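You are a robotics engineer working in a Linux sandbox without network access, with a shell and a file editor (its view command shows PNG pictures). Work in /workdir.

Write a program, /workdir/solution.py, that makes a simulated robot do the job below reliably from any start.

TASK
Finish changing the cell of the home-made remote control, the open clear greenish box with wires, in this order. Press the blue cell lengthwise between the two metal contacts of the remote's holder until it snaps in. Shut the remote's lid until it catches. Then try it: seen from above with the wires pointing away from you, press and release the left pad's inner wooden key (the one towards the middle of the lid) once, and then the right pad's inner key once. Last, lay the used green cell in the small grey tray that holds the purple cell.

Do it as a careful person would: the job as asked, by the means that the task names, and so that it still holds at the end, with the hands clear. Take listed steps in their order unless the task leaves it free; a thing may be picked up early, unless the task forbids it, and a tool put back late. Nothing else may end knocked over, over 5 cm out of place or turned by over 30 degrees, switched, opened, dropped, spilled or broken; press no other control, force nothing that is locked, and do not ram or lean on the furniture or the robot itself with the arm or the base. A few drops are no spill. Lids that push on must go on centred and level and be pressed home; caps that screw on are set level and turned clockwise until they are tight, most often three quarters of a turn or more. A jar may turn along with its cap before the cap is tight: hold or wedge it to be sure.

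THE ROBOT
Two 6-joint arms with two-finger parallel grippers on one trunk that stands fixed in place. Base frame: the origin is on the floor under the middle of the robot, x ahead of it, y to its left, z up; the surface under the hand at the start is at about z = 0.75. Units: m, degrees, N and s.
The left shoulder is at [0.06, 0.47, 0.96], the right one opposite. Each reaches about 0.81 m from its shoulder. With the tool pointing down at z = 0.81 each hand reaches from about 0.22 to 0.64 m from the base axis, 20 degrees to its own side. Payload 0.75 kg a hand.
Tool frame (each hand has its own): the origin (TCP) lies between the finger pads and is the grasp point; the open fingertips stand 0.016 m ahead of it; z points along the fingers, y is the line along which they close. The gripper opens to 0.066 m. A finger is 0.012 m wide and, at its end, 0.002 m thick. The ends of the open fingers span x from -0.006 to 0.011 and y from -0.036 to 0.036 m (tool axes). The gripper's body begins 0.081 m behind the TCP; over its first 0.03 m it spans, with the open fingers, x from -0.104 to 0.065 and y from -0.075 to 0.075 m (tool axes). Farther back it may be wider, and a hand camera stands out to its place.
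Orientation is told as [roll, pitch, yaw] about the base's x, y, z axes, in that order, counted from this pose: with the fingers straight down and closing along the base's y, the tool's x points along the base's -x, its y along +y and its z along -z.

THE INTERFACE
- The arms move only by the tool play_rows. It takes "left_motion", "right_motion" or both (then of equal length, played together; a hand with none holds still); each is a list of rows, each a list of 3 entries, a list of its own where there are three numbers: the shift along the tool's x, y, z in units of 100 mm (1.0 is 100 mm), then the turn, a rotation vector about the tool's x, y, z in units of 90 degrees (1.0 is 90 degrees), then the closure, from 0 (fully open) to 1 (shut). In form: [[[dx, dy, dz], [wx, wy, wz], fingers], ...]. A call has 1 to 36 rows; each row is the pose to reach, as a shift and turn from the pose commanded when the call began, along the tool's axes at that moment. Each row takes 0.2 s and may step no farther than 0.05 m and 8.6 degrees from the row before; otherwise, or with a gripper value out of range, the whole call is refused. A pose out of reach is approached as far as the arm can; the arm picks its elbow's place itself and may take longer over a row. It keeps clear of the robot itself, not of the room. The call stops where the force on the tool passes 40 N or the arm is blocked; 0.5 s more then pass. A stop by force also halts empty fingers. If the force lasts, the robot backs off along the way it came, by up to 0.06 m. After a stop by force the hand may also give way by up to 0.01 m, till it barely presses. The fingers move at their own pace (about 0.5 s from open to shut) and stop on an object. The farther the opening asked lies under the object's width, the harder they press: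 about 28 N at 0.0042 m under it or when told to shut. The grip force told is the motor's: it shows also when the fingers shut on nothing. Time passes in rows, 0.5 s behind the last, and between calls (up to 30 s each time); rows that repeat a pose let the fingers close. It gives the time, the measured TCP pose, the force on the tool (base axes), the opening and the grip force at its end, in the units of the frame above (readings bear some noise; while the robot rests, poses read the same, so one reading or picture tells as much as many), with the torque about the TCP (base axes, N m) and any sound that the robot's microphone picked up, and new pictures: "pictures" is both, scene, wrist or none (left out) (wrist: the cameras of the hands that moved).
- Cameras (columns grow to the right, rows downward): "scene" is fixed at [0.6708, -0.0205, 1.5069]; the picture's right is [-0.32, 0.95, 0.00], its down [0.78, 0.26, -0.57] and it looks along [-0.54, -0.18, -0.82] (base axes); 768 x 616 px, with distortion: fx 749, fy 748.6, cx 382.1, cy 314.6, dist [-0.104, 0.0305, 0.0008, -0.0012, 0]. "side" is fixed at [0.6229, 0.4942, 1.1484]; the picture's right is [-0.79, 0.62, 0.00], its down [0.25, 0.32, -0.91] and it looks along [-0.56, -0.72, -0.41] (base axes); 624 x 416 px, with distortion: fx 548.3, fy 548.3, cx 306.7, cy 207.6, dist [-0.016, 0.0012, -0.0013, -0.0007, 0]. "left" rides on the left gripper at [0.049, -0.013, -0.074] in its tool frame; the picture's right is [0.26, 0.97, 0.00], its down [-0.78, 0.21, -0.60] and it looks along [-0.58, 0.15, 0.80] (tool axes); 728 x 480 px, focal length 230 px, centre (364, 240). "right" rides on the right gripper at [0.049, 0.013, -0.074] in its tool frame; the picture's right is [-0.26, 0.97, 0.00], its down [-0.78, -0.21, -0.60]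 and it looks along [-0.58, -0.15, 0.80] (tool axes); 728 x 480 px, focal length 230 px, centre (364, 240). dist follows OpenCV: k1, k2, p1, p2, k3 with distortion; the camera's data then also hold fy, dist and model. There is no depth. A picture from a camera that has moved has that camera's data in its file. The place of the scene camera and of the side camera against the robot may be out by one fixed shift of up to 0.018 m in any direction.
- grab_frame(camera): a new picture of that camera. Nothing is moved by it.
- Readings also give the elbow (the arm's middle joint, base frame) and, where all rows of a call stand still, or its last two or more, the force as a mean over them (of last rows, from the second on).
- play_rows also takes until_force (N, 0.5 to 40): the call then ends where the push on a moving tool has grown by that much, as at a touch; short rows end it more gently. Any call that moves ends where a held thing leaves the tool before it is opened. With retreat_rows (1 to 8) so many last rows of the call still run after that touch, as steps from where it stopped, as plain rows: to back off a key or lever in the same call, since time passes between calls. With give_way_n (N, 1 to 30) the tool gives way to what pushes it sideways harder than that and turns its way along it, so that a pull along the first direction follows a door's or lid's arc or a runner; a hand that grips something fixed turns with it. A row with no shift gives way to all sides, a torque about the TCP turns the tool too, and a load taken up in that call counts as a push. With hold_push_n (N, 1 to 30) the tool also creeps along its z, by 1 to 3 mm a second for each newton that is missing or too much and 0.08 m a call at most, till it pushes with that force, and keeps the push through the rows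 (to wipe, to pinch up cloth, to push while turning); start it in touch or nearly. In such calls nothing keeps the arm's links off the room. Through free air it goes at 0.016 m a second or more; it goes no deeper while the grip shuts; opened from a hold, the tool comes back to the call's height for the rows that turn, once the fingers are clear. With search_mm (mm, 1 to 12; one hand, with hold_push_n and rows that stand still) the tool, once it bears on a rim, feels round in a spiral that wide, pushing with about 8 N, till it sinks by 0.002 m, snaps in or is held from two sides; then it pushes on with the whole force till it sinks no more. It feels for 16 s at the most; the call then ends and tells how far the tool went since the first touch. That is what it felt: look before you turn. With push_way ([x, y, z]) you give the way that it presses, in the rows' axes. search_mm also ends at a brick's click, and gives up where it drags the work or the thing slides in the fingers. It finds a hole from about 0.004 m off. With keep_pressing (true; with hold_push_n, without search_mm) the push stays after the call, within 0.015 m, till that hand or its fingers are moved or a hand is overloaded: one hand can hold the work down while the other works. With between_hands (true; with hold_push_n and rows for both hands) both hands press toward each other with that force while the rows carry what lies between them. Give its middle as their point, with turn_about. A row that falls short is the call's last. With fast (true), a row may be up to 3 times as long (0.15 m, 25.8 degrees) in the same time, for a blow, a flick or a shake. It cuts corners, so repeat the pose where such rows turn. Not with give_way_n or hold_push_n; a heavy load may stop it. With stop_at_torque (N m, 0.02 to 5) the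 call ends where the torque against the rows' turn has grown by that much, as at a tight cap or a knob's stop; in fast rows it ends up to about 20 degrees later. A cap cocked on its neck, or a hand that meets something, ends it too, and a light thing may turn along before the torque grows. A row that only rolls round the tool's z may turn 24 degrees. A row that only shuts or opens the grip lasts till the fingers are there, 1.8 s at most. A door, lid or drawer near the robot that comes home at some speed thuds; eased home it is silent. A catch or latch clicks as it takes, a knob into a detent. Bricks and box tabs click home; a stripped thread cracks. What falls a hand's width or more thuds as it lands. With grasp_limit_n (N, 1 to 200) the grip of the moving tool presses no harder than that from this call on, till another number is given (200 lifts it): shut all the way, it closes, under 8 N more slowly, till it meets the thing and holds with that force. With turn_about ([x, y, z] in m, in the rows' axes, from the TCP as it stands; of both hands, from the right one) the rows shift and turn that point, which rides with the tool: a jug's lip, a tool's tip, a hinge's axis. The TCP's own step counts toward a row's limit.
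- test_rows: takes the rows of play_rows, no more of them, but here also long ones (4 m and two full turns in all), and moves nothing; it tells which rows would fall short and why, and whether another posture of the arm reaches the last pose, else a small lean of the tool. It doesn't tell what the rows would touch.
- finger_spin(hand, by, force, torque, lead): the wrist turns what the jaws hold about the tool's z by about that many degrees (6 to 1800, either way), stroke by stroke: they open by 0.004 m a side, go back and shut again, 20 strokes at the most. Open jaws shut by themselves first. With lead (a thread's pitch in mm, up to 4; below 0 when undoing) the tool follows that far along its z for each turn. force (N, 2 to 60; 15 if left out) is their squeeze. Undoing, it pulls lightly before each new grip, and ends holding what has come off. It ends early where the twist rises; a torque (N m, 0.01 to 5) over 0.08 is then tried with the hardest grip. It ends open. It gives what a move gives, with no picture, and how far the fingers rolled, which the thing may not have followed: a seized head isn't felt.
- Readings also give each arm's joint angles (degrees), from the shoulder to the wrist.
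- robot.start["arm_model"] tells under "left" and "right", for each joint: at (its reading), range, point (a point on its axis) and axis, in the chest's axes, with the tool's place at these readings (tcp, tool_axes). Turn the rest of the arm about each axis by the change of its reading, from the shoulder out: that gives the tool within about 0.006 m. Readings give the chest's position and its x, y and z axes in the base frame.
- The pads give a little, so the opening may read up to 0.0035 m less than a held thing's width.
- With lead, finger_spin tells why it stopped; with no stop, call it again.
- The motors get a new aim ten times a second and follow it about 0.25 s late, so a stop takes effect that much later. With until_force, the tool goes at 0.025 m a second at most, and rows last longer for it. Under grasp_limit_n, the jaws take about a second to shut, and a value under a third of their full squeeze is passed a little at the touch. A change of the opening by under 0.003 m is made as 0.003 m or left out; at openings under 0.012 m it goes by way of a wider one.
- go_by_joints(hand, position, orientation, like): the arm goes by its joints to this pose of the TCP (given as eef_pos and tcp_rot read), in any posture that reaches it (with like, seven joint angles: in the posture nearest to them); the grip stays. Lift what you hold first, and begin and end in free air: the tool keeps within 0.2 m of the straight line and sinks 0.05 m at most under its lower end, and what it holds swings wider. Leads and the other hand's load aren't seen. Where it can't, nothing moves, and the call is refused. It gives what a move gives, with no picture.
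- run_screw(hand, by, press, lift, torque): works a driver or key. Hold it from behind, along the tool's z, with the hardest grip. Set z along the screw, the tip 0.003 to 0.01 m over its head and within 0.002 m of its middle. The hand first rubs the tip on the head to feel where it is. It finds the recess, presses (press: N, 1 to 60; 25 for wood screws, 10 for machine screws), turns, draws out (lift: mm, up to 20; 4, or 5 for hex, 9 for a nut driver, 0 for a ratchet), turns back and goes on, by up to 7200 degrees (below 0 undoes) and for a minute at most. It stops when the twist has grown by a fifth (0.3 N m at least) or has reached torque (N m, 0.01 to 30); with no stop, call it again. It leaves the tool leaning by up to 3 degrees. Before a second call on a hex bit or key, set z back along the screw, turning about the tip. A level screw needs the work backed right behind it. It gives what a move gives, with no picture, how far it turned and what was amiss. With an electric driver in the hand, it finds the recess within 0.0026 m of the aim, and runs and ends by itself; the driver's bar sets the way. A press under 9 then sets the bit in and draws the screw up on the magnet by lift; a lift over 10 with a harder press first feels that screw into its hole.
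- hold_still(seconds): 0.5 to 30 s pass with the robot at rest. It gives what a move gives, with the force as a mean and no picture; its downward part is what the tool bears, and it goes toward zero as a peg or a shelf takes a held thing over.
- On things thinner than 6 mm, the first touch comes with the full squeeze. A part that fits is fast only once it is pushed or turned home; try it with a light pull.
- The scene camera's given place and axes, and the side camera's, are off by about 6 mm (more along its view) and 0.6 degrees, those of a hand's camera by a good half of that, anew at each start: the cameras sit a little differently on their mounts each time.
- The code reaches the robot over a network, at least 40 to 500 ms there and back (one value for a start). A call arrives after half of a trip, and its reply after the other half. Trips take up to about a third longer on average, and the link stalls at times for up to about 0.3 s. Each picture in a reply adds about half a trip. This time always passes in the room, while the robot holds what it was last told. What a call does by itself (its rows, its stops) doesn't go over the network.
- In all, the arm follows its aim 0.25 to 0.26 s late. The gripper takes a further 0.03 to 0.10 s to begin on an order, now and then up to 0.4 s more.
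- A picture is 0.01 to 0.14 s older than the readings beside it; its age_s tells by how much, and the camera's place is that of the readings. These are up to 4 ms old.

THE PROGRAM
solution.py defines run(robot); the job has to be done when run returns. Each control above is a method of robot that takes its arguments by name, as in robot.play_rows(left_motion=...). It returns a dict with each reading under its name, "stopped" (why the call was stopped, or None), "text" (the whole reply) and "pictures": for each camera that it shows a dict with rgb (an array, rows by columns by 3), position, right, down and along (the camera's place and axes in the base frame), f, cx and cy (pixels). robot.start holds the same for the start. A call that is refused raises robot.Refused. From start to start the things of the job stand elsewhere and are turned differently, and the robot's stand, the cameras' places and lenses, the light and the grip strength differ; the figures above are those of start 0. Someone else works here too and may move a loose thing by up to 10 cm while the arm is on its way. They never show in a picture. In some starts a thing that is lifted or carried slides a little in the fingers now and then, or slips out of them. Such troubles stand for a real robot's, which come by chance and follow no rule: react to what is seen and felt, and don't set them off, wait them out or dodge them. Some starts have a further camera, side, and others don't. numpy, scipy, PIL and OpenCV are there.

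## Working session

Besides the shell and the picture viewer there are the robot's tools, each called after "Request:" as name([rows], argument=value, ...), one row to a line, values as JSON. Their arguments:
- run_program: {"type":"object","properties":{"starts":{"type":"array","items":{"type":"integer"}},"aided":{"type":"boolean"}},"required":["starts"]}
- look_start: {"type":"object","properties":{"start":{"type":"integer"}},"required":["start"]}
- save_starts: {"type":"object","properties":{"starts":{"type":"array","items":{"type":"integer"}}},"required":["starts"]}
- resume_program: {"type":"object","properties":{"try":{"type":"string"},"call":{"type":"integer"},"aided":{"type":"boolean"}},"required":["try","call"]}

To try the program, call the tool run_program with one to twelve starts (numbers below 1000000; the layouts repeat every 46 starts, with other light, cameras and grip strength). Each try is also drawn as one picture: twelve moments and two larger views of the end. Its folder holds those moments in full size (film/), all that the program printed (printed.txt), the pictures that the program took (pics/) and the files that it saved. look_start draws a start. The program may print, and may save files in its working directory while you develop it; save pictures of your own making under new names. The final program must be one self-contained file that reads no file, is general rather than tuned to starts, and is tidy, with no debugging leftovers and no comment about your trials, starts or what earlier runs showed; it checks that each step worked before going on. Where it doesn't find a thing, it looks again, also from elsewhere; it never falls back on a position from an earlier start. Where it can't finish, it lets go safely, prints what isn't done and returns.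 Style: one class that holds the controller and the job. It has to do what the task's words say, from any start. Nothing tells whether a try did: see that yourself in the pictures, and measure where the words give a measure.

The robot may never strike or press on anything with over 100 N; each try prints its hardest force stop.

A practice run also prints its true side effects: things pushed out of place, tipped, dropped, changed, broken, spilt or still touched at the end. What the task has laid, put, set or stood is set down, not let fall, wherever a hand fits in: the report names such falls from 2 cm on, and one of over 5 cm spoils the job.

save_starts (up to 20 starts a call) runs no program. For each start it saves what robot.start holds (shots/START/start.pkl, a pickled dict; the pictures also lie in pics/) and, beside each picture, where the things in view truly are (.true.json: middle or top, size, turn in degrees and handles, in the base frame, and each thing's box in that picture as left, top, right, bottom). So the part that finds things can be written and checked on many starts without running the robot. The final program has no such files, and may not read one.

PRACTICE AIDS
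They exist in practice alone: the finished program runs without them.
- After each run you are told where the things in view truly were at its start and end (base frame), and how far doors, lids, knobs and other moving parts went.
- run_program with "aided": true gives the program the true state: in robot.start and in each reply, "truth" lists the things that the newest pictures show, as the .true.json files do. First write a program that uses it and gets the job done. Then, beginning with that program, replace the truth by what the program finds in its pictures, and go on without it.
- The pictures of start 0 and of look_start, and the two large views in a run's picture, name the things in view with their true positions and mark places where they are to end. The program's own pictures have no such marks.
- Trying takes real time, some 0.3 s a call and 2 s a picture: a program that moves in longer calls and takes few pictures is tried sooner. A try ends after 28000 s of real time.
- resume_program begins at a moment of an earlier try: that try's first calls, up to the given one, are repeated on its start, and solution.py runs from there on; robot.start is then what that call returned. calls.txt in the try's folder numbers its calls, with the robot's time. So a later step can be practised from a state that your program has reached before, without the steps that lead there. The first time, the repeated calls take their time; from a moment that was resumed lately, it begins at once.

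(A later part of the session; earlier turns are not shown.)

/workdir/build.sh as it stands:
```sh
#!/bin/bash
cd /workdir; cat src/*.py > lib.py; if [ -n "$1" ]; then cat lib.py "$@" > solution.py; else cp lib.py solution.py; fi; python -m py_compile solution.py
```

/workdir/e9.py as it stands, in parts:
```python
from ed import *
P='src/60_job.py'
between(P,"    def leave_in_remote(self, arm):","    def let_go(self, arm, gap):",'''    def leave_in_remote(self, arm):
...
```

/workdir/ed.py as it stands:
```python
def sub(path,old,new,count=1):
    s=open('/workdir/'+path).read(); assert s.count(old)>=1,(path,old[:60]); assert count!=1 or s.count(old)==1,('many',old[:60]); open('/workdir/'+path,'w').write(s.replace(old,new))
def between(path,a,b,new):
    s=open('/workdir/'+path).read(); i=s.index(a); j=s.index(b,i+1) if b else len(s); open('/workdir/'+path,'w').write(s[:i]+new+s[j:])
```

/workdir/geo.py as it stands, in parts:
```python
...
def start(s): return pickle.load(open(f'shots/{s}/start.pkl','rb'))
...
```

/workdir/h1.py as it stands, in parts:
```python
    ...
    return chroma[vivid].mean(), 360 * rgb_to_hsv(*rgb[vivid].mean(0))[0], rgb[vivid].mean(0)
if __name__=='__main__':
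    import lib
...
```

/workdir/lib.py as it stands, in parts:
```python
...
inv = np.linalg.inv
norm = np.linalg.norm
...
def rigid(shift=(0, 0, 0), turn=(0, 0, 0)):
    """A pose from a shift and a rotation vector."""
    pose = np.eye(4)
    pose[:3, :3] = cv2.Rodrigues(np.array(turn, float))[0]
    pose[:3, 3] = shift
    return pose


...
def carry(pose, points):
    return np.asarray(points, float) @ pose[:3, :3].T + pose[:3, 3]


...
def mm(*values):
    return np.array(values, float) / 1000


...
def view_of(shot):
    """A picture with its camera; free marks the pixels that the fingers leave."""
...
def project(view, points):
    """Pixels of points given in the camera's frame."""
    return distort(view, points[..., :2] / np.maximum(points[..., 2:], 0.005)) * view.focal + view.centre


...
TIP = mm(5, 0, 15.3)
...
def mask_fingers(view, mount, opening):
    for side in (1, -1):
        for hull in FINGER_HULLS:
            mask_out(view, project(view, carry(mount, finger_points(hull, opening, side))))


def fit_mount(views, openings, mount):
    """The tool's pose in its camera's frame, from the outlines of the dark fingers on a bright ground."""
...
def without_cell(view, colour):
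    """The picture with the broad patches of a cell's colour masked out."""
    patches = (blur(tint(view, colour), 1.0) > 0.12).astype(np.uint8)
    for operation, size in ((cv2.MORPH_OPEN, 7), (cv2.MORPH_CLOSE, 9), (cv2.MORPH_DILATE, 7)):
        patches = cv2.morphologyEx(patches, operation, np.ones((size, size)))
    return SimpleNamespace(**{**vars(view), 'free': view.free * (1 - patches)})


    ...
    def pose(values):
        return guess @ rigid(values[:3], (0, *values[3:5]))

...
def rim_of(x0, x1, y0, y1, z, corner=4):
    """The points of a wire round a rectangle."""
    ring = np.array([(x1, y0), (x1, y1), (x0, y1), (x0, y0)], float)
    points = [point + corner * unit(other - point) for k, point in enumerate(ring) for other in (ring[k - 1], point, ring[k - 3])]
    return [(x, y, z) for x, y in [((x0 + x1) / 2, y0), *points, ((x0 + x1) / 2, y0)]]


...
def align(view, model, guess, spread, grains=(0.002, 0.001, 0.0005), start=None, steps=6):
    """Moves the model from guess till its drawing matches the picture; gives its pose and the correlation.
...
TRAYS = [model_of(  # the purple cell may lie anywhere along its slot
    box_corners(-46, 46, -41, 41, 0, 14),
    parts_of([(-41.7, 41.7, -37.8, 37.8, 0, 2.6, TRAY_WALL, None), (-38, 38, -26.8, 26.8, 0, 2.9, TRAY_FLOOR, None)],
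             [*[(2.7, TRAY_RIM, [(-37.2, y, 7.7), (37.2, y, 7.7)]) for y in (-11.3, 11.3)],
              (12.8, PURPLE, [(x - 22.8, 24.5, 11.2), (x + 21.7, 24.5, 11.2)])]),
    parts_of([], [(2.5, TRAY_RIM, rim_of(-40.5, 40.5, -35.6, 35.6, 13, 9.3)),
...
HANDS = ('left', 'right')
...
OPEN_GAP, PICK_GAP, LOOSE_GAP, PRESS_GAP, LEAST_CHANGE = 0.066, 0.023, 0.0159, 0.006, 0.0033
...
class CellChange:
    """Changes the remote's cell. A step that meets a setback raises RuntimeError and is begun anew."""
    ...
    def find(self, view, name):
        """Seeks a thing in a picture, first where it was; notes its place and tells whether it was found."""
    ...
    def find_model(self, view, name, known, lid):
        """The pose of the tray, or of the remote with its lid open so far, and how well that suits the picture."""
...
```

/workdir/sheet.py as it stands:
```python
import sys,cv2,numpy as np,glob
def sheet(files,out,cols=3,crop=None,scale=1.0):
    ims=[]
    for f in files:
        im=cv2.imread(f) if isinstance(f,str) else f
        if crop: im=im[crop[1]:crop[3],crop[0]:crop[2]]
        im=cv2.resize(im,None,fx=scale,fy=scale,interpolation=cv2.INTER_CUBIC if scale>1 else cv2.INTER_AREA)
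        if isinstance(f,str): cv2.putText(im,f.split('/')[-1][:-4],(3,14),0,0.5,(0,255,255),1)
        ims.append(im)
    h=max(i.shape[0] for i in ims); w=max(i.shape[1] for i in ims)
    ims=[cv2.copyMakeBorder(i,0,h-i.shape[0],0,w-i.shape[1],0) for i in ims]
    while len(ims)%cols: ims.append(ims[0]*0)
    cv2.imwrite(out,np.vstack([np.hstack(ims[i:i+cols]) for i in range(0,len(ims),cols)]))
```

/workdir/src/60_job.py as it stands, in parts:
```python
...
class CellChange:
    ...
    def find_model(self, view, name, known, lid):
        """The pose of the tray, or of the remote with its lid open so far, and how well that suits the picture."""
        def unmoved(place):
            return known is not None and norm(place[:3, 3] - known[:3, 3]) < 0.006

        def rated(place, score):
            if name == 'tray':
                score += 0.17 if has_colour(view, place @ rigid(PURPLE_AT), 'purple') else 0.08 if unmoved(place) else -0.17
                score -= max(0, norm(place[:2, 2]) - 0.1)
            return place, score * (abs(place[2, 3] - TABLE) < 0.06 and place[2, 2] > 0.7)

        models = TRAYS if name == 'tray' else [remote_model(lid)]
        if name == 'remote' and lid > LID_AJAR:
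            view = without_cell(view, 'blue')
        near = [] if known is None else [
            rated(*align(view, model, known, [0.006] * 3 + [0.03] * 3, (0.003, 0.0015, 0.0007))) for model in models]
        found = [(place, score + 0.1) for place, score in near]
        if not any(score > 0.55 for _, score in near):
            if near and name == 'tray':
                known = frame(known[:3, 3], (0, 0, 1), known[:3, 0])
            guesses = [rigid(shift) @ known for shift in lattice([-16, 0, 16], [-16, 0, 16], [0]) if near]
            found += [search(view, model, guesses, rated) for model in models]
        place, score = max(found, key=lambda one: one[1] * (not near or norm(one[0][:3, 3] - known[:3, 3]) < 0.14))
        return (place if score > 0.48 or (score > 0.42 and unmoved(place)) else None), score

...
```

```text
truly, parts that move: remote control lid turns from 0 (shut) to 125 (open) degrees: 120.2 at the start, -0 to 122.5 on the way, -0 at the end; left pad inner key slides from 0 (shut) to 2 (open) mm: -0 at the start, -0 to 1.5 on the way, -0 at the end; right pad inner key slides from 0 (shut) to 2 (open) mm: -0 at the start, -0 to 1.5 on the way, -0 at the end; far gear motor flag turns from 0 (shut) to 360 (open) degrees: -0 at the start, -0 to -0 on the way, -0 at the end; far small motor flag turns from 0 (shut) to 360 (open) degrees: -0 at the start, -0 to -0 on the way, 0 at the end; test button slides from 0 (shut) to 2 (open) mm: -0 at the start, -0 to -0 on the way, -0 at the end; right pad forward key slides from 0 (shut) to 2 (open) mm: -0 at the start, -0 to -0 on the way, -0 at the end; left pad forward key slides from 0 (shut) to 2 (open) mm: -0 at the start, -0 to -0 on the way, -0 at the end
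The job is done.

start 666: the program ran to its end; ended at 335 s after 232 calls; force stops 0; side effects: none; picture: runs/084_start666/film.png
truly, at the start (base frame, m): remote control middle [0.399, 0.014, 0.779], turned 56.0 degrees; remote control lid middle [0.456, -0.025, 0.773], turned to 122.2 degrees (shut 0.0, open 125.0); left pad inner key middle [0.453, -0.044, 0.771], slid to -0.0 (shut 0.0, open 0.002); right pad inner key middle [0.477, -0.011, 0.773], slid to -0.0 (shut 0.0, open 0.002); lithium cell middle [0.303, 0.083, 0.757], turned -96.0 degrees; cell tray top [0.39, 0.15, 0.753], turned -90.0 degrees; lithium cell middle [0.35, -0.12, 0.757], turned -90.0 degrees; lithium cell middle [0.414, 0.15, 0.761], turned -89.0 degrees; cell tray middle [0.39, 0.15, 0.757], turned -90.0 degrees; left pad outer key middle [0.439, -0.068, 0.771], slid to -0.0 (shut 0.0, open 0.002); left pad reverse key middle [0.436, -0.049, 0.765], slid to -0.0 (shut 0.0, open 0.002); left pad forward key middle [0.457, -0.063, 0.777], slid to -0.0 (shut 0.0, open 0.002); near small motor middle [0.401, 0.025, 0.758], turned -9.0 degrees; craft stick middle [0.49, 0.235, 0.751], turned -87.0 degrees; blue and red wire middle [0.425, 0.036, 0.765]; green and black wire middle [0.421, 0.036, 0.764]
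truly, at the end (base frame, m): remote control middle [0.389, 0.045, 0.771], turned 55.0 degrees; remote control lid middle [0.392, 0.041, 0.781], turned to -0.0 degrees (shut 0.0, open 125.0); left pad inner key middle [0.378, 0.029, 0.787], slid to -0.0 (shut 0.0, open 0.002); right pad inner key middle [0.4, 0.063, 0.789], slid to -0.0 (shut 0.0, open 0.002); lithium cell middle [0.389, 0.15, 0.761], turned -91.0 degrees; cell tray top [0.39, 0.15, 0.753], turned -90.0 degrees; spare motor middle [0.44, -0.46, 0.758], turned -110.0 degrees; spare motor middle [0.435, -0.36, 0.758], turned -30.0 degrees; craft stick offcut middle [0.425, 0.352, 0.751], turned 10.0 degrees; wire snippet middle [0.46, -0.33, 0.751], turned -70.0 degrees; solder coil middle [0.49, -0.39, 0.754], turned -90.0 degrees; cardboard plate middle [0.5, 0.44, 0.751], turned -86.0 degrees; craft stick middle [0.49, 0.316, 0.751], turned -82.0 degrees; craft stick middle [0.504, 0.289, 0.751], turned -87.0 degrees; pliers middle [0.454, -0.632, 0.756], turned -78.0 degrees; craft stick middle [0.497, 0.262, 0.751], turned -80.0 degrees
truly, parts that move: remote control lid turns from 0 (shut) to 125 (open) degrees: 122.2 at the start, -0 to 125 on the way, -0 at the end; left pad inner key slides from 0 (shut) to 2 (open) mm: -0 at the start, -0 to 1.5 on the way, -0 at the end; right pad inner key slides from 0 (shut) to 2 (open) mm: -0 at the start, -0 to 1.5 on the way, -0 at the end; left pad outer key slides from 0 (shut) to 2 (open) mm: -0 at the start, -0 to -0 on the way, -0 at the end; left pad reverse key slides from 0 (shut) to 2 (open) mm: -0 at the start, -0 to -0 on the way, -0 at the end; left pad forward key slides from 0 (shut) to 2 (open) mm: -0 at the start, -0 to -0 on the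 way, -0 at the end; right pad reverse key slides from 0 (shut) to 2 (open) mm: -0 at the start, -0 to -0 on the way, -0 at the end; right pad forward key slides from 0 (shut) to 2 (open) mm: -0 at the start, -0 to -0 on the way, -0 at the end
The job is done.

start 667: the program ran to its end; ended at 465 s after 251 calls; force stops 0; side effects: none; picture: runs/084_start667/film.png
truly, at the start (base frame, m): remote control middle [0.521, 0.067, 0.76], turned -168.0 degrees; remote control lid middle [0.509, 0.127, 0.792], turned to 120.2 degrees (shut 0.0, open 125.0); left pad inner key middle [0.525, 0.138, 0.795], slid to -0.0 (shut 0.0, open 0.002); right pad inner key middle [0.485, 0.131, 0.797], slid to -0.0 (shut 0.0, open 0.002); lithium cell middle [0.256, 0.063, 0.757], turned 0.0 degrees; cell tray top [0.34, 0.1, 0.753], turned -90.0 degrees; lithium cell middle [0.3, -0.17, 0.757], turned -90.0 degrees; near gear motor middle [0.441, 0.003, 0.755], turned 32.0 degrees; near gear motor flag middle [0.43, 0.022, 0.755], turned to 0.0 degrees (shut 0.0, open 360.0); near small motor middle [0.46, 0.011, 0.758], turned 14.0 degrees; near small motor flag middle [0.459, 0.016, 0.758], turned to -0.0 degrees (shut 0.0, open 360.0); blue and red wire middle [0.499, -0.084, 0.753]; green and black wire middle [0.5, -0.084, 0.753]; lithium cell middle [0.364, 0.1, 0.761], turned -89.0 degrees; green and black wire middle [0.51, -0.047, 0.754]; blue and red wire middle [0.51, -0.049, 0.753]
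truly, at the end (base frame, m): remote control middle [0.514, 0.068, 0.76], turned -167.0 degrees; remote control lid middle [0.514, 0.07, 0.77], turned to -0.0 degrees (shut 0.0, open 125.0); left pad inner key middle [0.533, 0.067, 0.775], slid to -0.0 (shut 0.0, open 0.002); right pad inner key middle [0.494, 0.056, 0.775], slid to -0.0 (shut 0.0, open 0.002); lithium cell middle [0.34, 0.094, 0.761], turned -90.0 degrees; cell tray top [0.34, 0.1, 0.753], turned -90.0 degrees; spare motor middle [0.385, -0.41, 0.758], turned -30.0 degrees; craft stick offcut middle [0.375, 0.5, 0.751], turned -18.0 degrees; spare motor middle [0.39, -0.51, 0.758], turned -110.0 degrees; craft stick offcut middle [0.375, 0.302, 0.751], turned 10.0 degrees; solder coil middle [0.44, -0.44, 0.754], turned -90.0 degrees; cardboard plate middle [0.45, 0.39, 0.751], turned -86.0 degrees; cardboard plate middle [0.45, 0.57, 0.751], turned -97.0 degrees; craft stick middle [0.44, 0.266, 0.751], turned -82.0 degrees; brass tip cleaner middle [0.525, -0.415, 0.761], turned -90.0 degrees; craft stick offcut middle [0.525, 0.485, 0.751], turned -75.0 degrees
truly, parts that move: remote control lid turns from 0 (shut) to 125 (open) degrees: 120.2 at the start, -0 to 123.4 on the way, -0 at the end; left pad inner key slides from 0 (shut) to 2 (open) mm: -0 at the start, -0 to 1.5 on the way, -0 at the end; right pad inner key slides from 0 (shut) to 2 (open) mm: -0 at the start, -0 to 1.5 on the way, -0 at the end; near gear motor flag turns from 0 (shut) to 360 (open) degrees: 0 at the start, 0 to 0 on the way, 0 at the end; near small motor flag turns from 0 (shut) to 360 (open) degrees: -0 at the start, -0 to 62680.9 on the way, 62680.9 at the end; right pad forward key slides from 0 (shut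) to 2 (open) mm: -0 at the start, -0 to -0 on the way, -0 at the end; right pad outer key slides from 0 (shut) to 2 (open) mm: -0 at the start, -0 to -0 on the way, -0 at the end; right pad reverse key slides from 0 (shut) to 2 (open) mm: -0 at the start, -0 to -0 on the way, -0 at the end
Setback: the green cell has moved.
The job is done.
```

```bash
cd /workdir; cat > pp.py <<'E'
import sys,glob,cv2,numpy as np
from sheet import sheet
d=sys.argv[1]; fs=[f for f in sorted(glob.glob(f'runs/{d}/pics/*.png')) if int(sys.argv[2])<=int(f.split('/')[-1][:3])<=int(sys.argv[3])]
T=[]
for f in fs[::int(sys.argv[4]) if len(sys.argv)>4 else 1]:
    im=cv2.imread(f); im=im[20:340,170:570] if im.shape[1]==728 else cv2.resize(im,(400,320))
    im=cv2.resize(np.clip((im/255.)**0.75*255,0,255).astype(np.uint8),(300,240),interpolation=cv2.INTER_AREA)
    cv2.putText(im,f.split('/')[-1][:-4],(3,14),0,.5,(0,255,255),1); T.append(im)
sheet(T,'v/a.png',5)
E
python pp.py 084_start658 168 204
```

```text
(no output)
```

View /workdir/v/a.png

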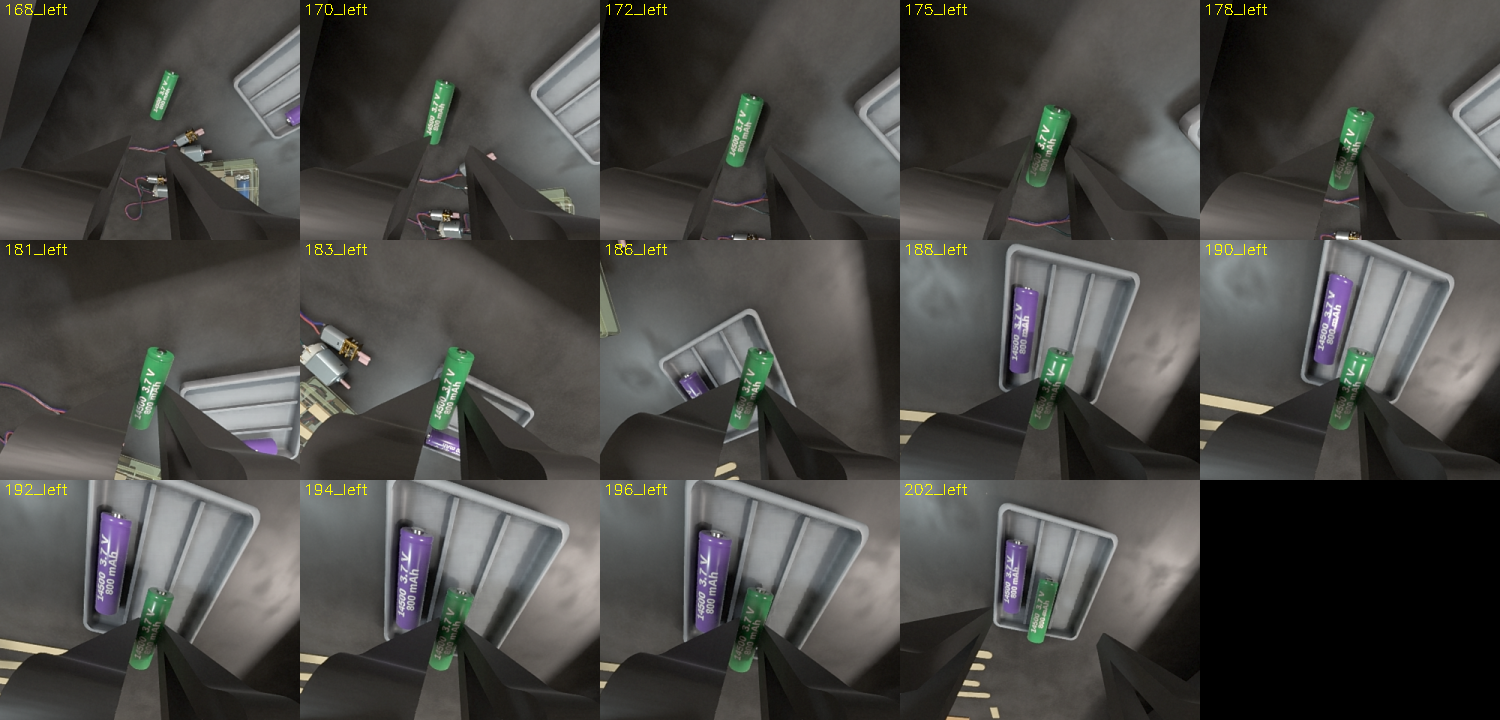

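```bash
cd /workdir; ls runs/084_start658/pics | grep png | tail -32 | tr '\n' ' '; grep -n "TRAY\|PURPLE" src/3[78]*.py | cut -c1-200; sed -n 1,45p src/38_models.py | cut -c1-170 | tail -32
```

```text
147_right.png 149_right.png 155_scene.png 157_left.png 160_scene.png 162_right.png 164_right.png 168_left.png 170_left.png 172_left.png 175_left.png 178_left.png 181_left.png 183_left.png 186_left.png 188_left.png 190_left.png 192_left.png 194_left.png 196_left.png 202_left.png 207_left.png 209_left.png 212_left.png 215_left.png 217_left.png 219_left.png 222_left.png 224_left.png 227_left.png 229_left.png 234_left.png src/38_models.py:9:TRAY_RIM, TRAY_WALL, TRAY_FLOOR = (153, 163, 166), (76, 81, 85), (116, 125, 126)
src/38_models.py:10:PURPLE, PRINT, PURPLE_AT = (140, 92, 195), (199, 181, 220), mm(0, 24.5, 11.2)
src/38_models.py:11:TRAYS = [model_of(  # the purple cell may lie anywhere along its slot
src/38_models.py:13:    parts_of([(-41.7, 41.7, -37.8, 37.8, 0, 2.6, TRAY_WALL, None), (-38, 38, -26.8, 26.8, 0, 2.9, TRAY_FLOOR, None)],
src/38_models.py:14:             [*[(2.7, TRAY_RIM, [(-37.2, y, 7.7), (37.2, y, 7.7)]) for y in (-11.3, 11.3)],
src/38_models.py:15:              (12.8, PURPLE, [(x - 22.8, 24.5, 11.2), (x + 21.7, 24.5, 11.2)])]),
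src/38_models.py:16:    parts_of([], [(2.5, TRAY_RIM, rim_of(-40.5, 40.5, -35.6, 35.6, 13, 9.3)),
             [*[(2.7, TRAY_RIM, [(-37.2, y, 7.7), (37.2, y, 7.7)]) for y in (-11.3, 11.3)],
              (12.8, PURPLE, [(x - 22.8, 24.5, 11.2), (x + 21.7, 24.5, 11.2)])]),
    parts_of([], [(2.5, TRAY_RIM, rim_of(-40.5, 40.5, -35.6, 35.6, 13, 9.3)),
                  *[(1.9, PRINT, [(x - 14.6, y, 15.5), (x + 15.4, y, 15.5)]) for y in (22.7, 28)]])) for x in (0, -10, 10)]

HINGE, SEAT, CATCH = mm(0, -37.7, 14), mm(0.2, -22.2, 9), mm(2, 26, 20)
INNER_KEYS = {'left': mm(-18.2, 5, 20), 'right': mm(21.7, 6.5, 20)}
# Shifts from the left pad's inner key to bare places on the lid; they are mirrored for the right pad.
BRACES = [mm(x, y, 0) for x, y in ((-9, -28), (1, -29), (11, -25), (19, -17), (22, -7), (21, 1), (20, 10), (16, 18), (11, 21))]
LID_OPEN, LID_AJAR, LID_STAGES = np.radians(121), 1.0, np.radians([0, 20, 45, 95])
LID_DEPTH, LID_THICKNESS, LID_SHADOW = mm(70.7, 6, 98)
TIP_FLOOR, LAID_HEIGHT, GUIDED_HEIGHT, DIP = 0.0118, 0.0152, 0.0205, np.radians(13)

# The ridges that no lead may cross; the point that a lead bends round; how far inside its crossings it is pinched, as a
# share of their spread; the fingers' height and widest gap for that; and the places to leave it, one for each try.
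CLEARINGS = {
    'remote': SimpleNamespace(
        ridges=[mm((x, y, 14), (to_x, to_y, 14)) for x, y, to_x, to_y in (
            (-48.7, -34, -48.7, 30), (-46, 32, -8, 32), (10, 32, 45, 32), (47.3, 30, 47.3, -34))],
        source=mm(0, -15, 14), inward=0.3, least_spread=0.015, height=0.0142, gap=0.062,
        asides=mm((60, 95, 14), (75, 80, 14), (45, 110, 14))),
    'tray': SimpleNamespace(
        ridges=[mm((-21, y, 8), (21, y, 8)) for y in (-11.3, 11.3)],
        source=mm(0, 0, 8), inward=0, least_spread=0, height=0.01, gap=0.025,
        asides=mm((80, 0, 8), (90, -20, 8), (90, 20, 8)))}

# Where a cell is brought: its places, the heights above them at which the hand looks again, how far it keeps from the
# lid while it is high, how near it has to come, how low the fingers may go, and how far they open.
BERTHS = {
    'remote': SimpleNamespace(
        places=[rigid(SEAT + mm(0, 0, 12))], lifts=mm(22, 12, 5, 0), lead=mm(0, 20, 0),
        tolerance=mm(2, 1.6, 1.4), floor=0.012, gap=0.019),
```

```bash
cd /workdir; python pp.py 084_start658 150 166; cp v/a.png v/b.png; python pp.py 084_start658 202 260; python - <<'E'
import cv2,numpy as np
a,b=cv2.imread('/workdir/v/b.png'),cv2.imread('/workdir/v/a.png')
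w=max(a.shape[1],b.shape[1]); f=lambda x:np.pad(x,((0,0),(0,w-x.shape[1]),(0,0)))
cv2.imwrite('/workdir/v/a.png',np.vstack([f(a),f(b)]))
E
```

```text
(no output)
```

View /workdir/v/a.png

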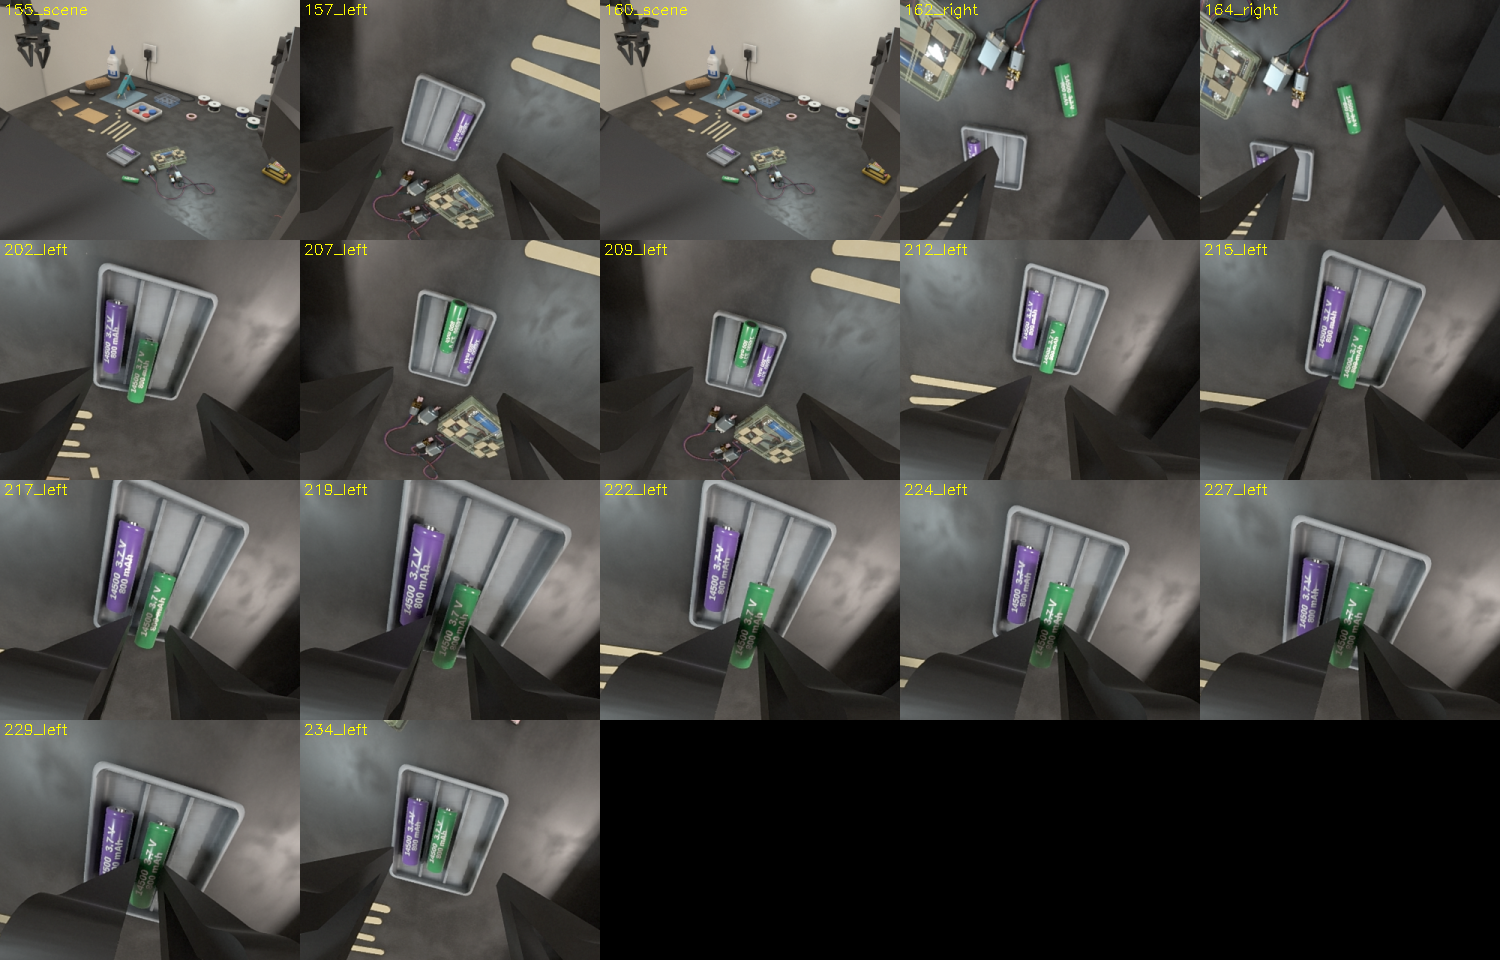

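Request:
save_starts(starts=[658])

```text
shots/658: start.pkl, pics/000_scene.true.json, pics/000_right.true.json, pics/000_left.true.json, pics/000_side.true.json
```

```bash
cd /workdir; cat > rp.py <<'E'
import sys,glob,json,pickle,cv2,numpy as np
from lib import *
from sheet import sheet
np.set_printoptions(precision=1,suppress=True,linewidth=200)
def load(f):
    j=json.load(open(f[:-4]+'.json')); j['rgb']=cv2.imread(f)[...,::-1]; return view_of(j)
def setup(run,start):
    S=pickle.load(open(f'shots/{start}/start.pkl','rb'))
    job=CellChange(SimpleNamespace(start=S))
    for arm in job.arms:
        fs=sorted(glob.glob(f'runs/{run}_start{start}/pics/*_{arm.name}.png'))[1:3]
        arm.mount,share=fit_mount([load(f) for f in fs],(OPEN_GAP,0.03),arm.told_mount)
    return job
def look(job,f,opening):
    arm=job.arms['right' in f]; v=load(f); v.tool=v.pose@arm.told_mount; v.pose=v.tool@inv(arm.mount); mask_fingers(v,arm.mount,opening); return v
if __name__=='__main__':
    job=setup('084',658); D='runs/084_start658/pics/'
    job.find(load(D+'155_scene.png'),'tray'); print(job.places['tray'][:3,3]*1000)
    T=[]
    for n,op in ((157,.066),(188,.012),(190,.012),(192,.012),(194,.012),(196,.012),(202,.066)):
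        v=look(job,D+f'{n}_left.png',op)
        if op<.02: v=without_cell(v,'green')
        known=job.places['tray']
        for m in TRAYS:
            p,s=align(v,m,known,[0.006]*3+[0.03]*3,(0.003,0.0015,0.0007)); print('   ',p[:3,3]*1000,round(s,2))
        p,s=job.find_model(v,'tray',known,0); job.places['tray']=p if p is not None else known
        print(n,job.places['tray'][:3,3]*1000,round(s,2),'tool',carry(v.tool,TIP)*1000)
        im=np.ascontiguousarray(v.rgb[...,::-1]).astype(np.uint8)
        cv2.polylines(im,[project(v,carry(inv(v.pose)@job.places['tray'],mm(*rim_of(-40.5,40.5,-35.6,35.6,13,9.3)))).astype(np.int32)],False,(0,255,255),1)
        T.append(im[10:330,190:560])
    sheet(T,'v/a.png',4)
E
sleep 2; python rp.py
```

```text
[347.4  74.5 749.3]
    [348.   74.7 748.3] 0.46
    [348.2  77.  748.6] 0.36
    [348.   73.3 748.4] 0.51
157 [348.   73.3 748.4] 0.78 tool [347.3  88.1 856.4]
    [342.3  71.9 750.6] 0.35
    [342.4  72.9 751. ] 0.31
    [342.4  72.4 750.7] 0.42
188 [342.4  72.4 750.7] 0.69 tool [343.6  69.9 784. ]
    [341.7  68.5 751.2] 0.37
    [341.9  71.9 752.1] 0.27
    [341.6  67.7 751.2] 0.44
190 [341.6  67.7 751.2] 0.69 tool [345.7  75.  783.8]
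    [344.   64.4 753.6] 0.38
    [340.2  65.8 745.2] 0.15
    [343.7  59.3 752.5] 0.49
192 [343.7  59.3 752.5] 0.75 tool [340.   69.  772.5]
    [345.6  53.3 752.9] 0.44
    [345.6  53.9 752.8] 0.38
    [345.5  53.7 753.5] 0.52
194 [345.5  53.7 753.5] 0.75 tool [345.3  62.1 764.8]
    [346.5  47.6 753.4] 0.43
    [346.6  47.9 753.2] 0.37
    [346.3  48.1 754.1] 0.5
196 [346.3  48.1 754.1] 0.71 tool [346.6  55.8 762.8]
    [349.9  40.5 753.4] 0.53
    [349.7  41.1 755.8] 0.41
    [350.1  48.1 756.2] 0.34
202 [349.9  40.5 753.4] 0.75 tool [343.7  46.4 802.2]
```

View /workdir/v/a.png

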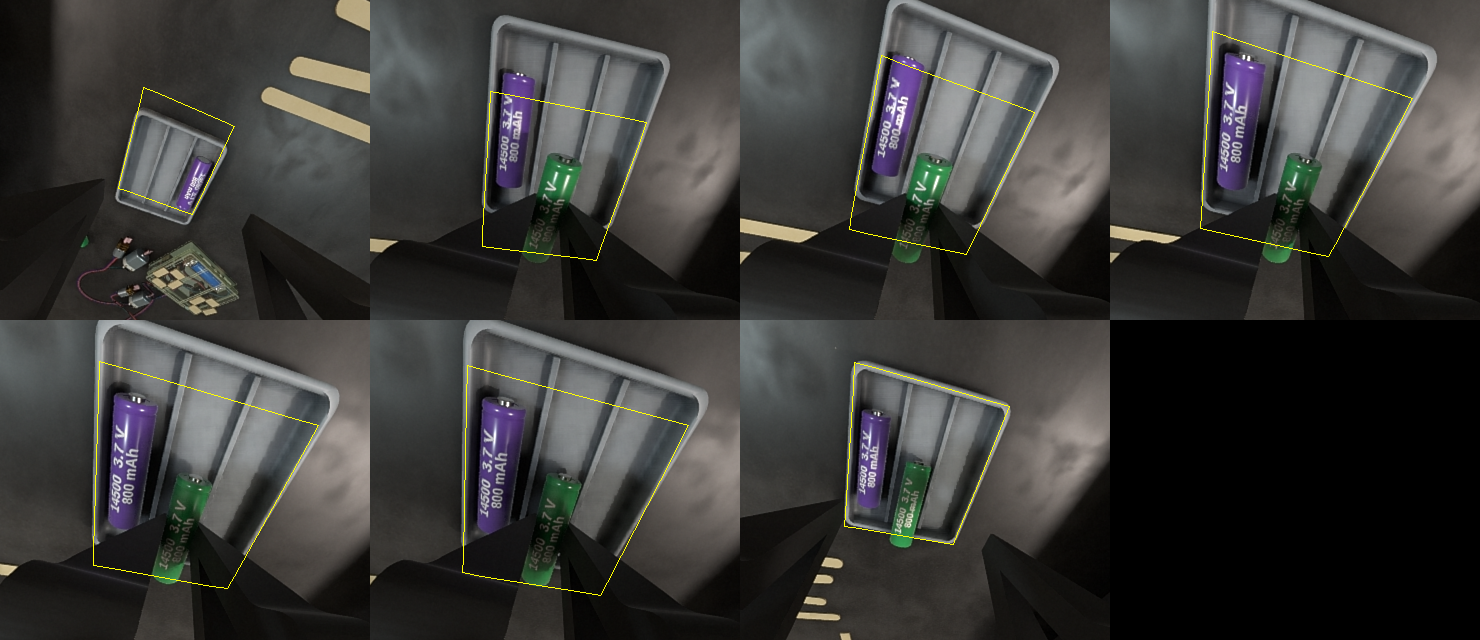

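```bash
cd /workdir; cat > tr3.py <<'E'
import sys,glob,pickle,time
from show import *
from multiprocessing import Pool
def one(d):
    out=[]
    try: P=load(d[5:])['pics']
    except Exception as e: return out
    for v in P:
        T=getattr(v,'found',{}).get('tray')
        if T is None or v.cam not in HANDS: continue
        res=[]
        for x in mm(0,-12,12,-24,24):
            res.append(max(((s,(inv(T)@p)[0,3]*1000) for m in TRAYS for p,s in [align(v,m,T@rigid((x,0,0)),[0.006]*3+[0.03]*3,(0.003,0.0015,0.0007))])))
        good=max([s for s,x in res if abs(x)<5],default=0); bad=max([(s,x) for s,x in res if abs(x)>8],default=(0,0))
        out.append((d[5:],v.n,v.tag,round(norm(v.pose[:3,3]-T[:3,3])*1000),round(good,2),round(bad[0],2),round(bad[1])))
    return out
if __name__=='__main__':
    ds=[d for r in ('074','077','078','080','081') for d in sorted(glob.glob(f'runs/{r}_start*'))]
    R=sum(Pool(4).map(one,ds),[]); pickle.dump(R,open('tr3.pkl','wb'))
    for tag in sorted({r[2] for r in R}):
        A=np.array([r[3:] for r in R if r[2]==tag]); print(tag,len(A),'dist',np.percentile(A[:,0],[5,50,95]),'good',100*np.percentile(A[:,1],[0,5,50,95]),'bad',100*np.percentile(A[:,2],[50,95,100]),'margin',100*np.percentile(A[:,1]-A[:,2],[0,2,10,50]))
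    for r in R:
        if r[4]-r[5]<0.03: print(r)
E
nproc; time OMP_NUM_THREADS=1 python tr3.py 2>&1 | tail -40
```

```text
2
 59 dist [137.  148.  156.2] good [30.  38.2 58.  63. ] bad [37.  40.1 41. ] margin [ 5.  13.  17.6 22. ]
inspect 74 dist [190.7 201.5 211. ] good [32.  41.2 82.  84. ] bad [59.  63.3 84. ] margin [-27.  -21.1  12.9  22. ]
lower 192 dist [103.1 120.5 138. ] good [ 0.  35.5 67.  79. ] bad [40.5 59.  76. ] margin [-48.    1.8  14.   26. ]
pull_lead 22 dist [110.  128.5 168.9] good [29.  31.  42.5 48.9] bad [27.5 40.9 43. ] margin [ 4.   4.4  5.1 11.5]
('074_start144', 67, 'inspect', 191, 0.61, 0.83, -10)
('074_start149', 66, 'lower', 127, 0.6, 0.76, 8)
('080_start210', 87, 'lower', 134, 0.54, 0.72, 10)
('080_start211', 117, 'inspect', 204, 0.57, 0.84, -11)
('080_start252', 76, 'lower', 122, 0.45, 0.44, -20)
('080_start252', 77, 'lower', 110, 0.39, 0.37, -22)
('081_start467', 59, 'inspect', 203, 0.38, 0.4, 10)
('081_start482', 56, 'inspect', 204, 0.63, 0.83, -9)
('081_start482', 64, 'lower', 132, 0, 0.48, -15)
real	4m39.139s
user	8m40.396s
sys	0m10.059s
```

```bash
cd /workdir; python - <<'E'
from ed import sub
sub('src/60_job.py','''        near = [] if known is None else [
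            rated(*align(view, model, known, [0.006] * 3 + [0.03] * 3, (0.003, 0.0015, 0.0007))) for model in models]
''','''        slides = () if known is None else TRAY_SLIDES if name == 'tray' else (0,)
        near = [rated(place, score - 0.04 * bool(slide)) for model in models for slide in slides for place, score in [
            align(view, model, known @ rigid((slide, 0, 0)), [0.006] * 3 + [0.03] * 3, (0.003, 0.0015, 0.0007))]]
''')
sub('src/38_models.py','''for y in (22.7, 28)]])) for x in (0, -10, 10)]
''','''for y in (22.7, 28)]])) for x in (0, -10, 10)]
TRAY_SLIDES = mm(0, -12, 12, -24, 24)  # its long ridges also match a little way along, so it is fitted from several places
''')
E
./build.sh; time python rp.py | grep -v "^   "; cp v/a.png v/b.png; python pp.py 084_start660 30 175 3
```

```text
[347.4  74.5 749.3]
157 [346.9  60.  748.4] 1.04 tool [347.3  88.1 856.4]
188 [339.6  48.8 749.6] 0.91 tool [343.6  69.9 784. ]
190 [339.3  49.1 749.2] 0.95 tool [345.7  75.  783.8]
192 [342.2  46.7 751.8] 0.91 tool [340.   69.  772.5]
194 [344.6  43.9 752. ] 0.92 tool [345.3  62.1 764.8]
196 [345.8  38.4 751.8] 0.93 tool [346.6  55.8 762.8]
202 [349.7  39.9 752.2] 0.88 tool [343.7  46.4 802.2]
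real	0m17.569s
user	0m17.016s
sys	0m0.485s
```

View /workdir/v/b.png

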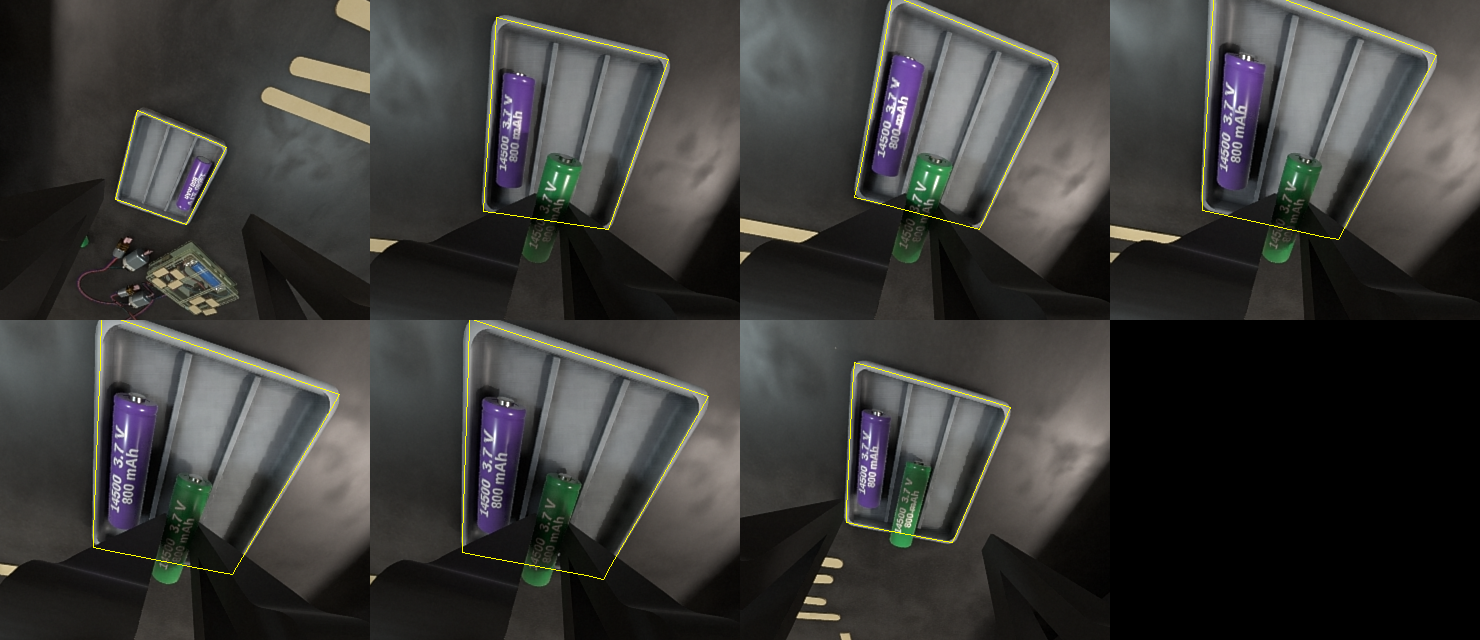

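View /workdir/v/a.png

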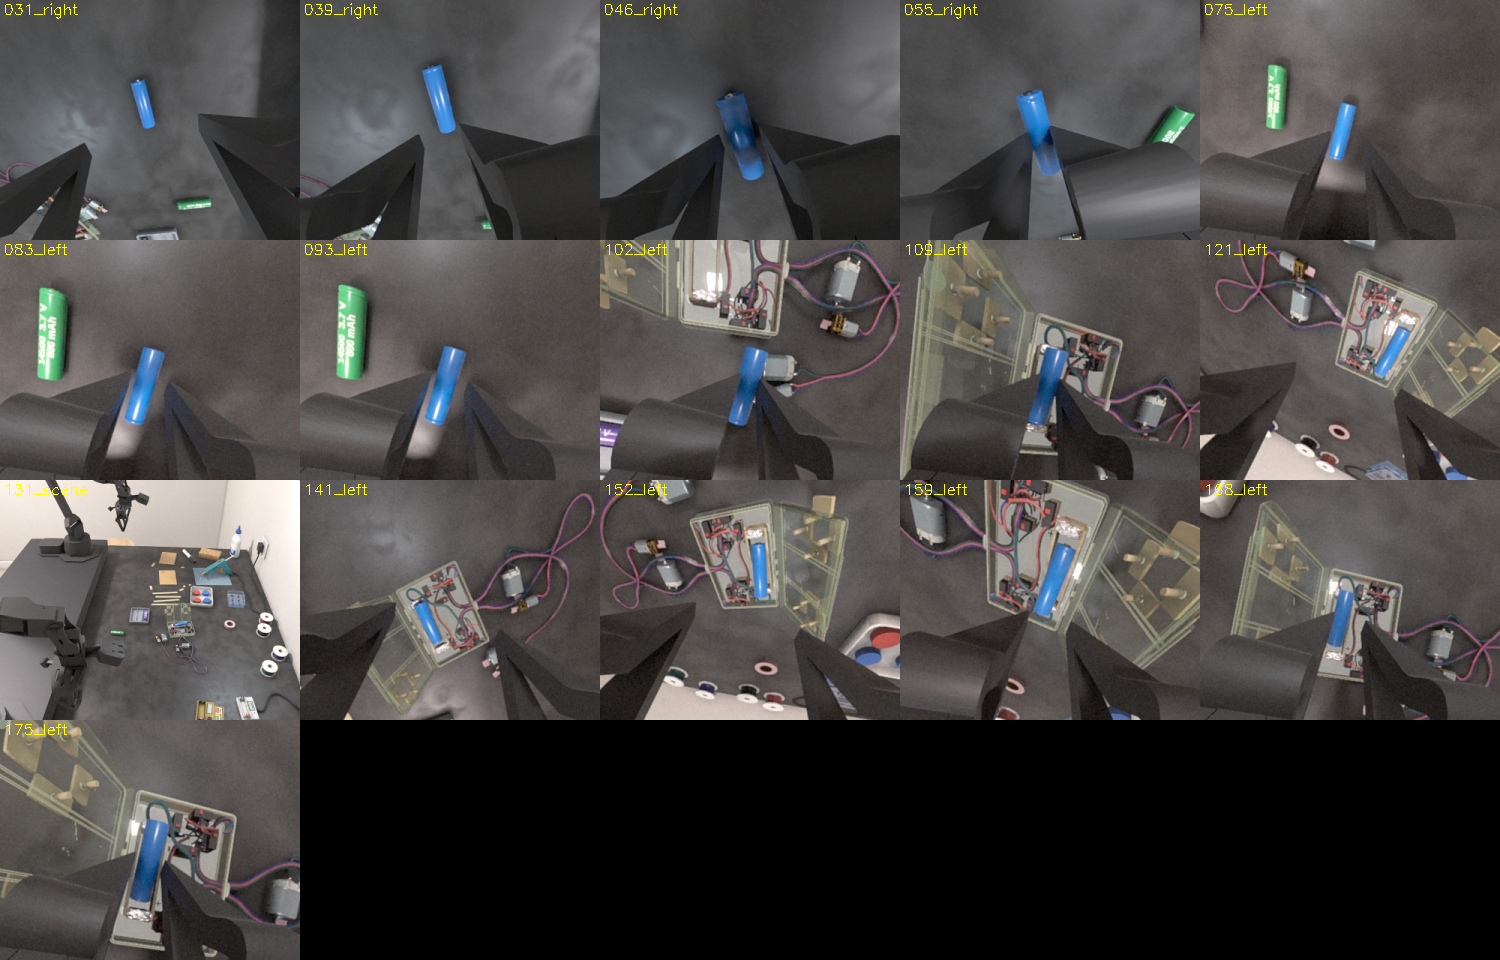

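```bash
cd /workdir; ./build.sh; cp solution.py old/clean_085.py; diff old/clean_082.py solution.py; awk 'length>132' solution.py | wc -l
```

```text
574a575
> TRAY_SLIDES = mm(0, -12, 12, -24, 24)  # its long ridges also match a little way along, so it is fitted from several places
1189,1190c1190,1192
<         near = [] if known is None else [
<             rated(*align(view, model, known, [0.006] * 3 + [0.03] * 3, (0.003, 0.0015, 0.0007))) for model in models]
---
>         slides = () if known is None else TRAY_SLIDES if name == 'tray' else (0,)
>         near = [rated(place, score - 0.04 * bool(slide)) for model in models for slide in slides for place, score in [
>             align(view, model, known @ rigid((slide, 0, 0)), [0.006] * 3 + [0.03] * 3, (0.003, 0.0015, 0.0007))]]
0
```

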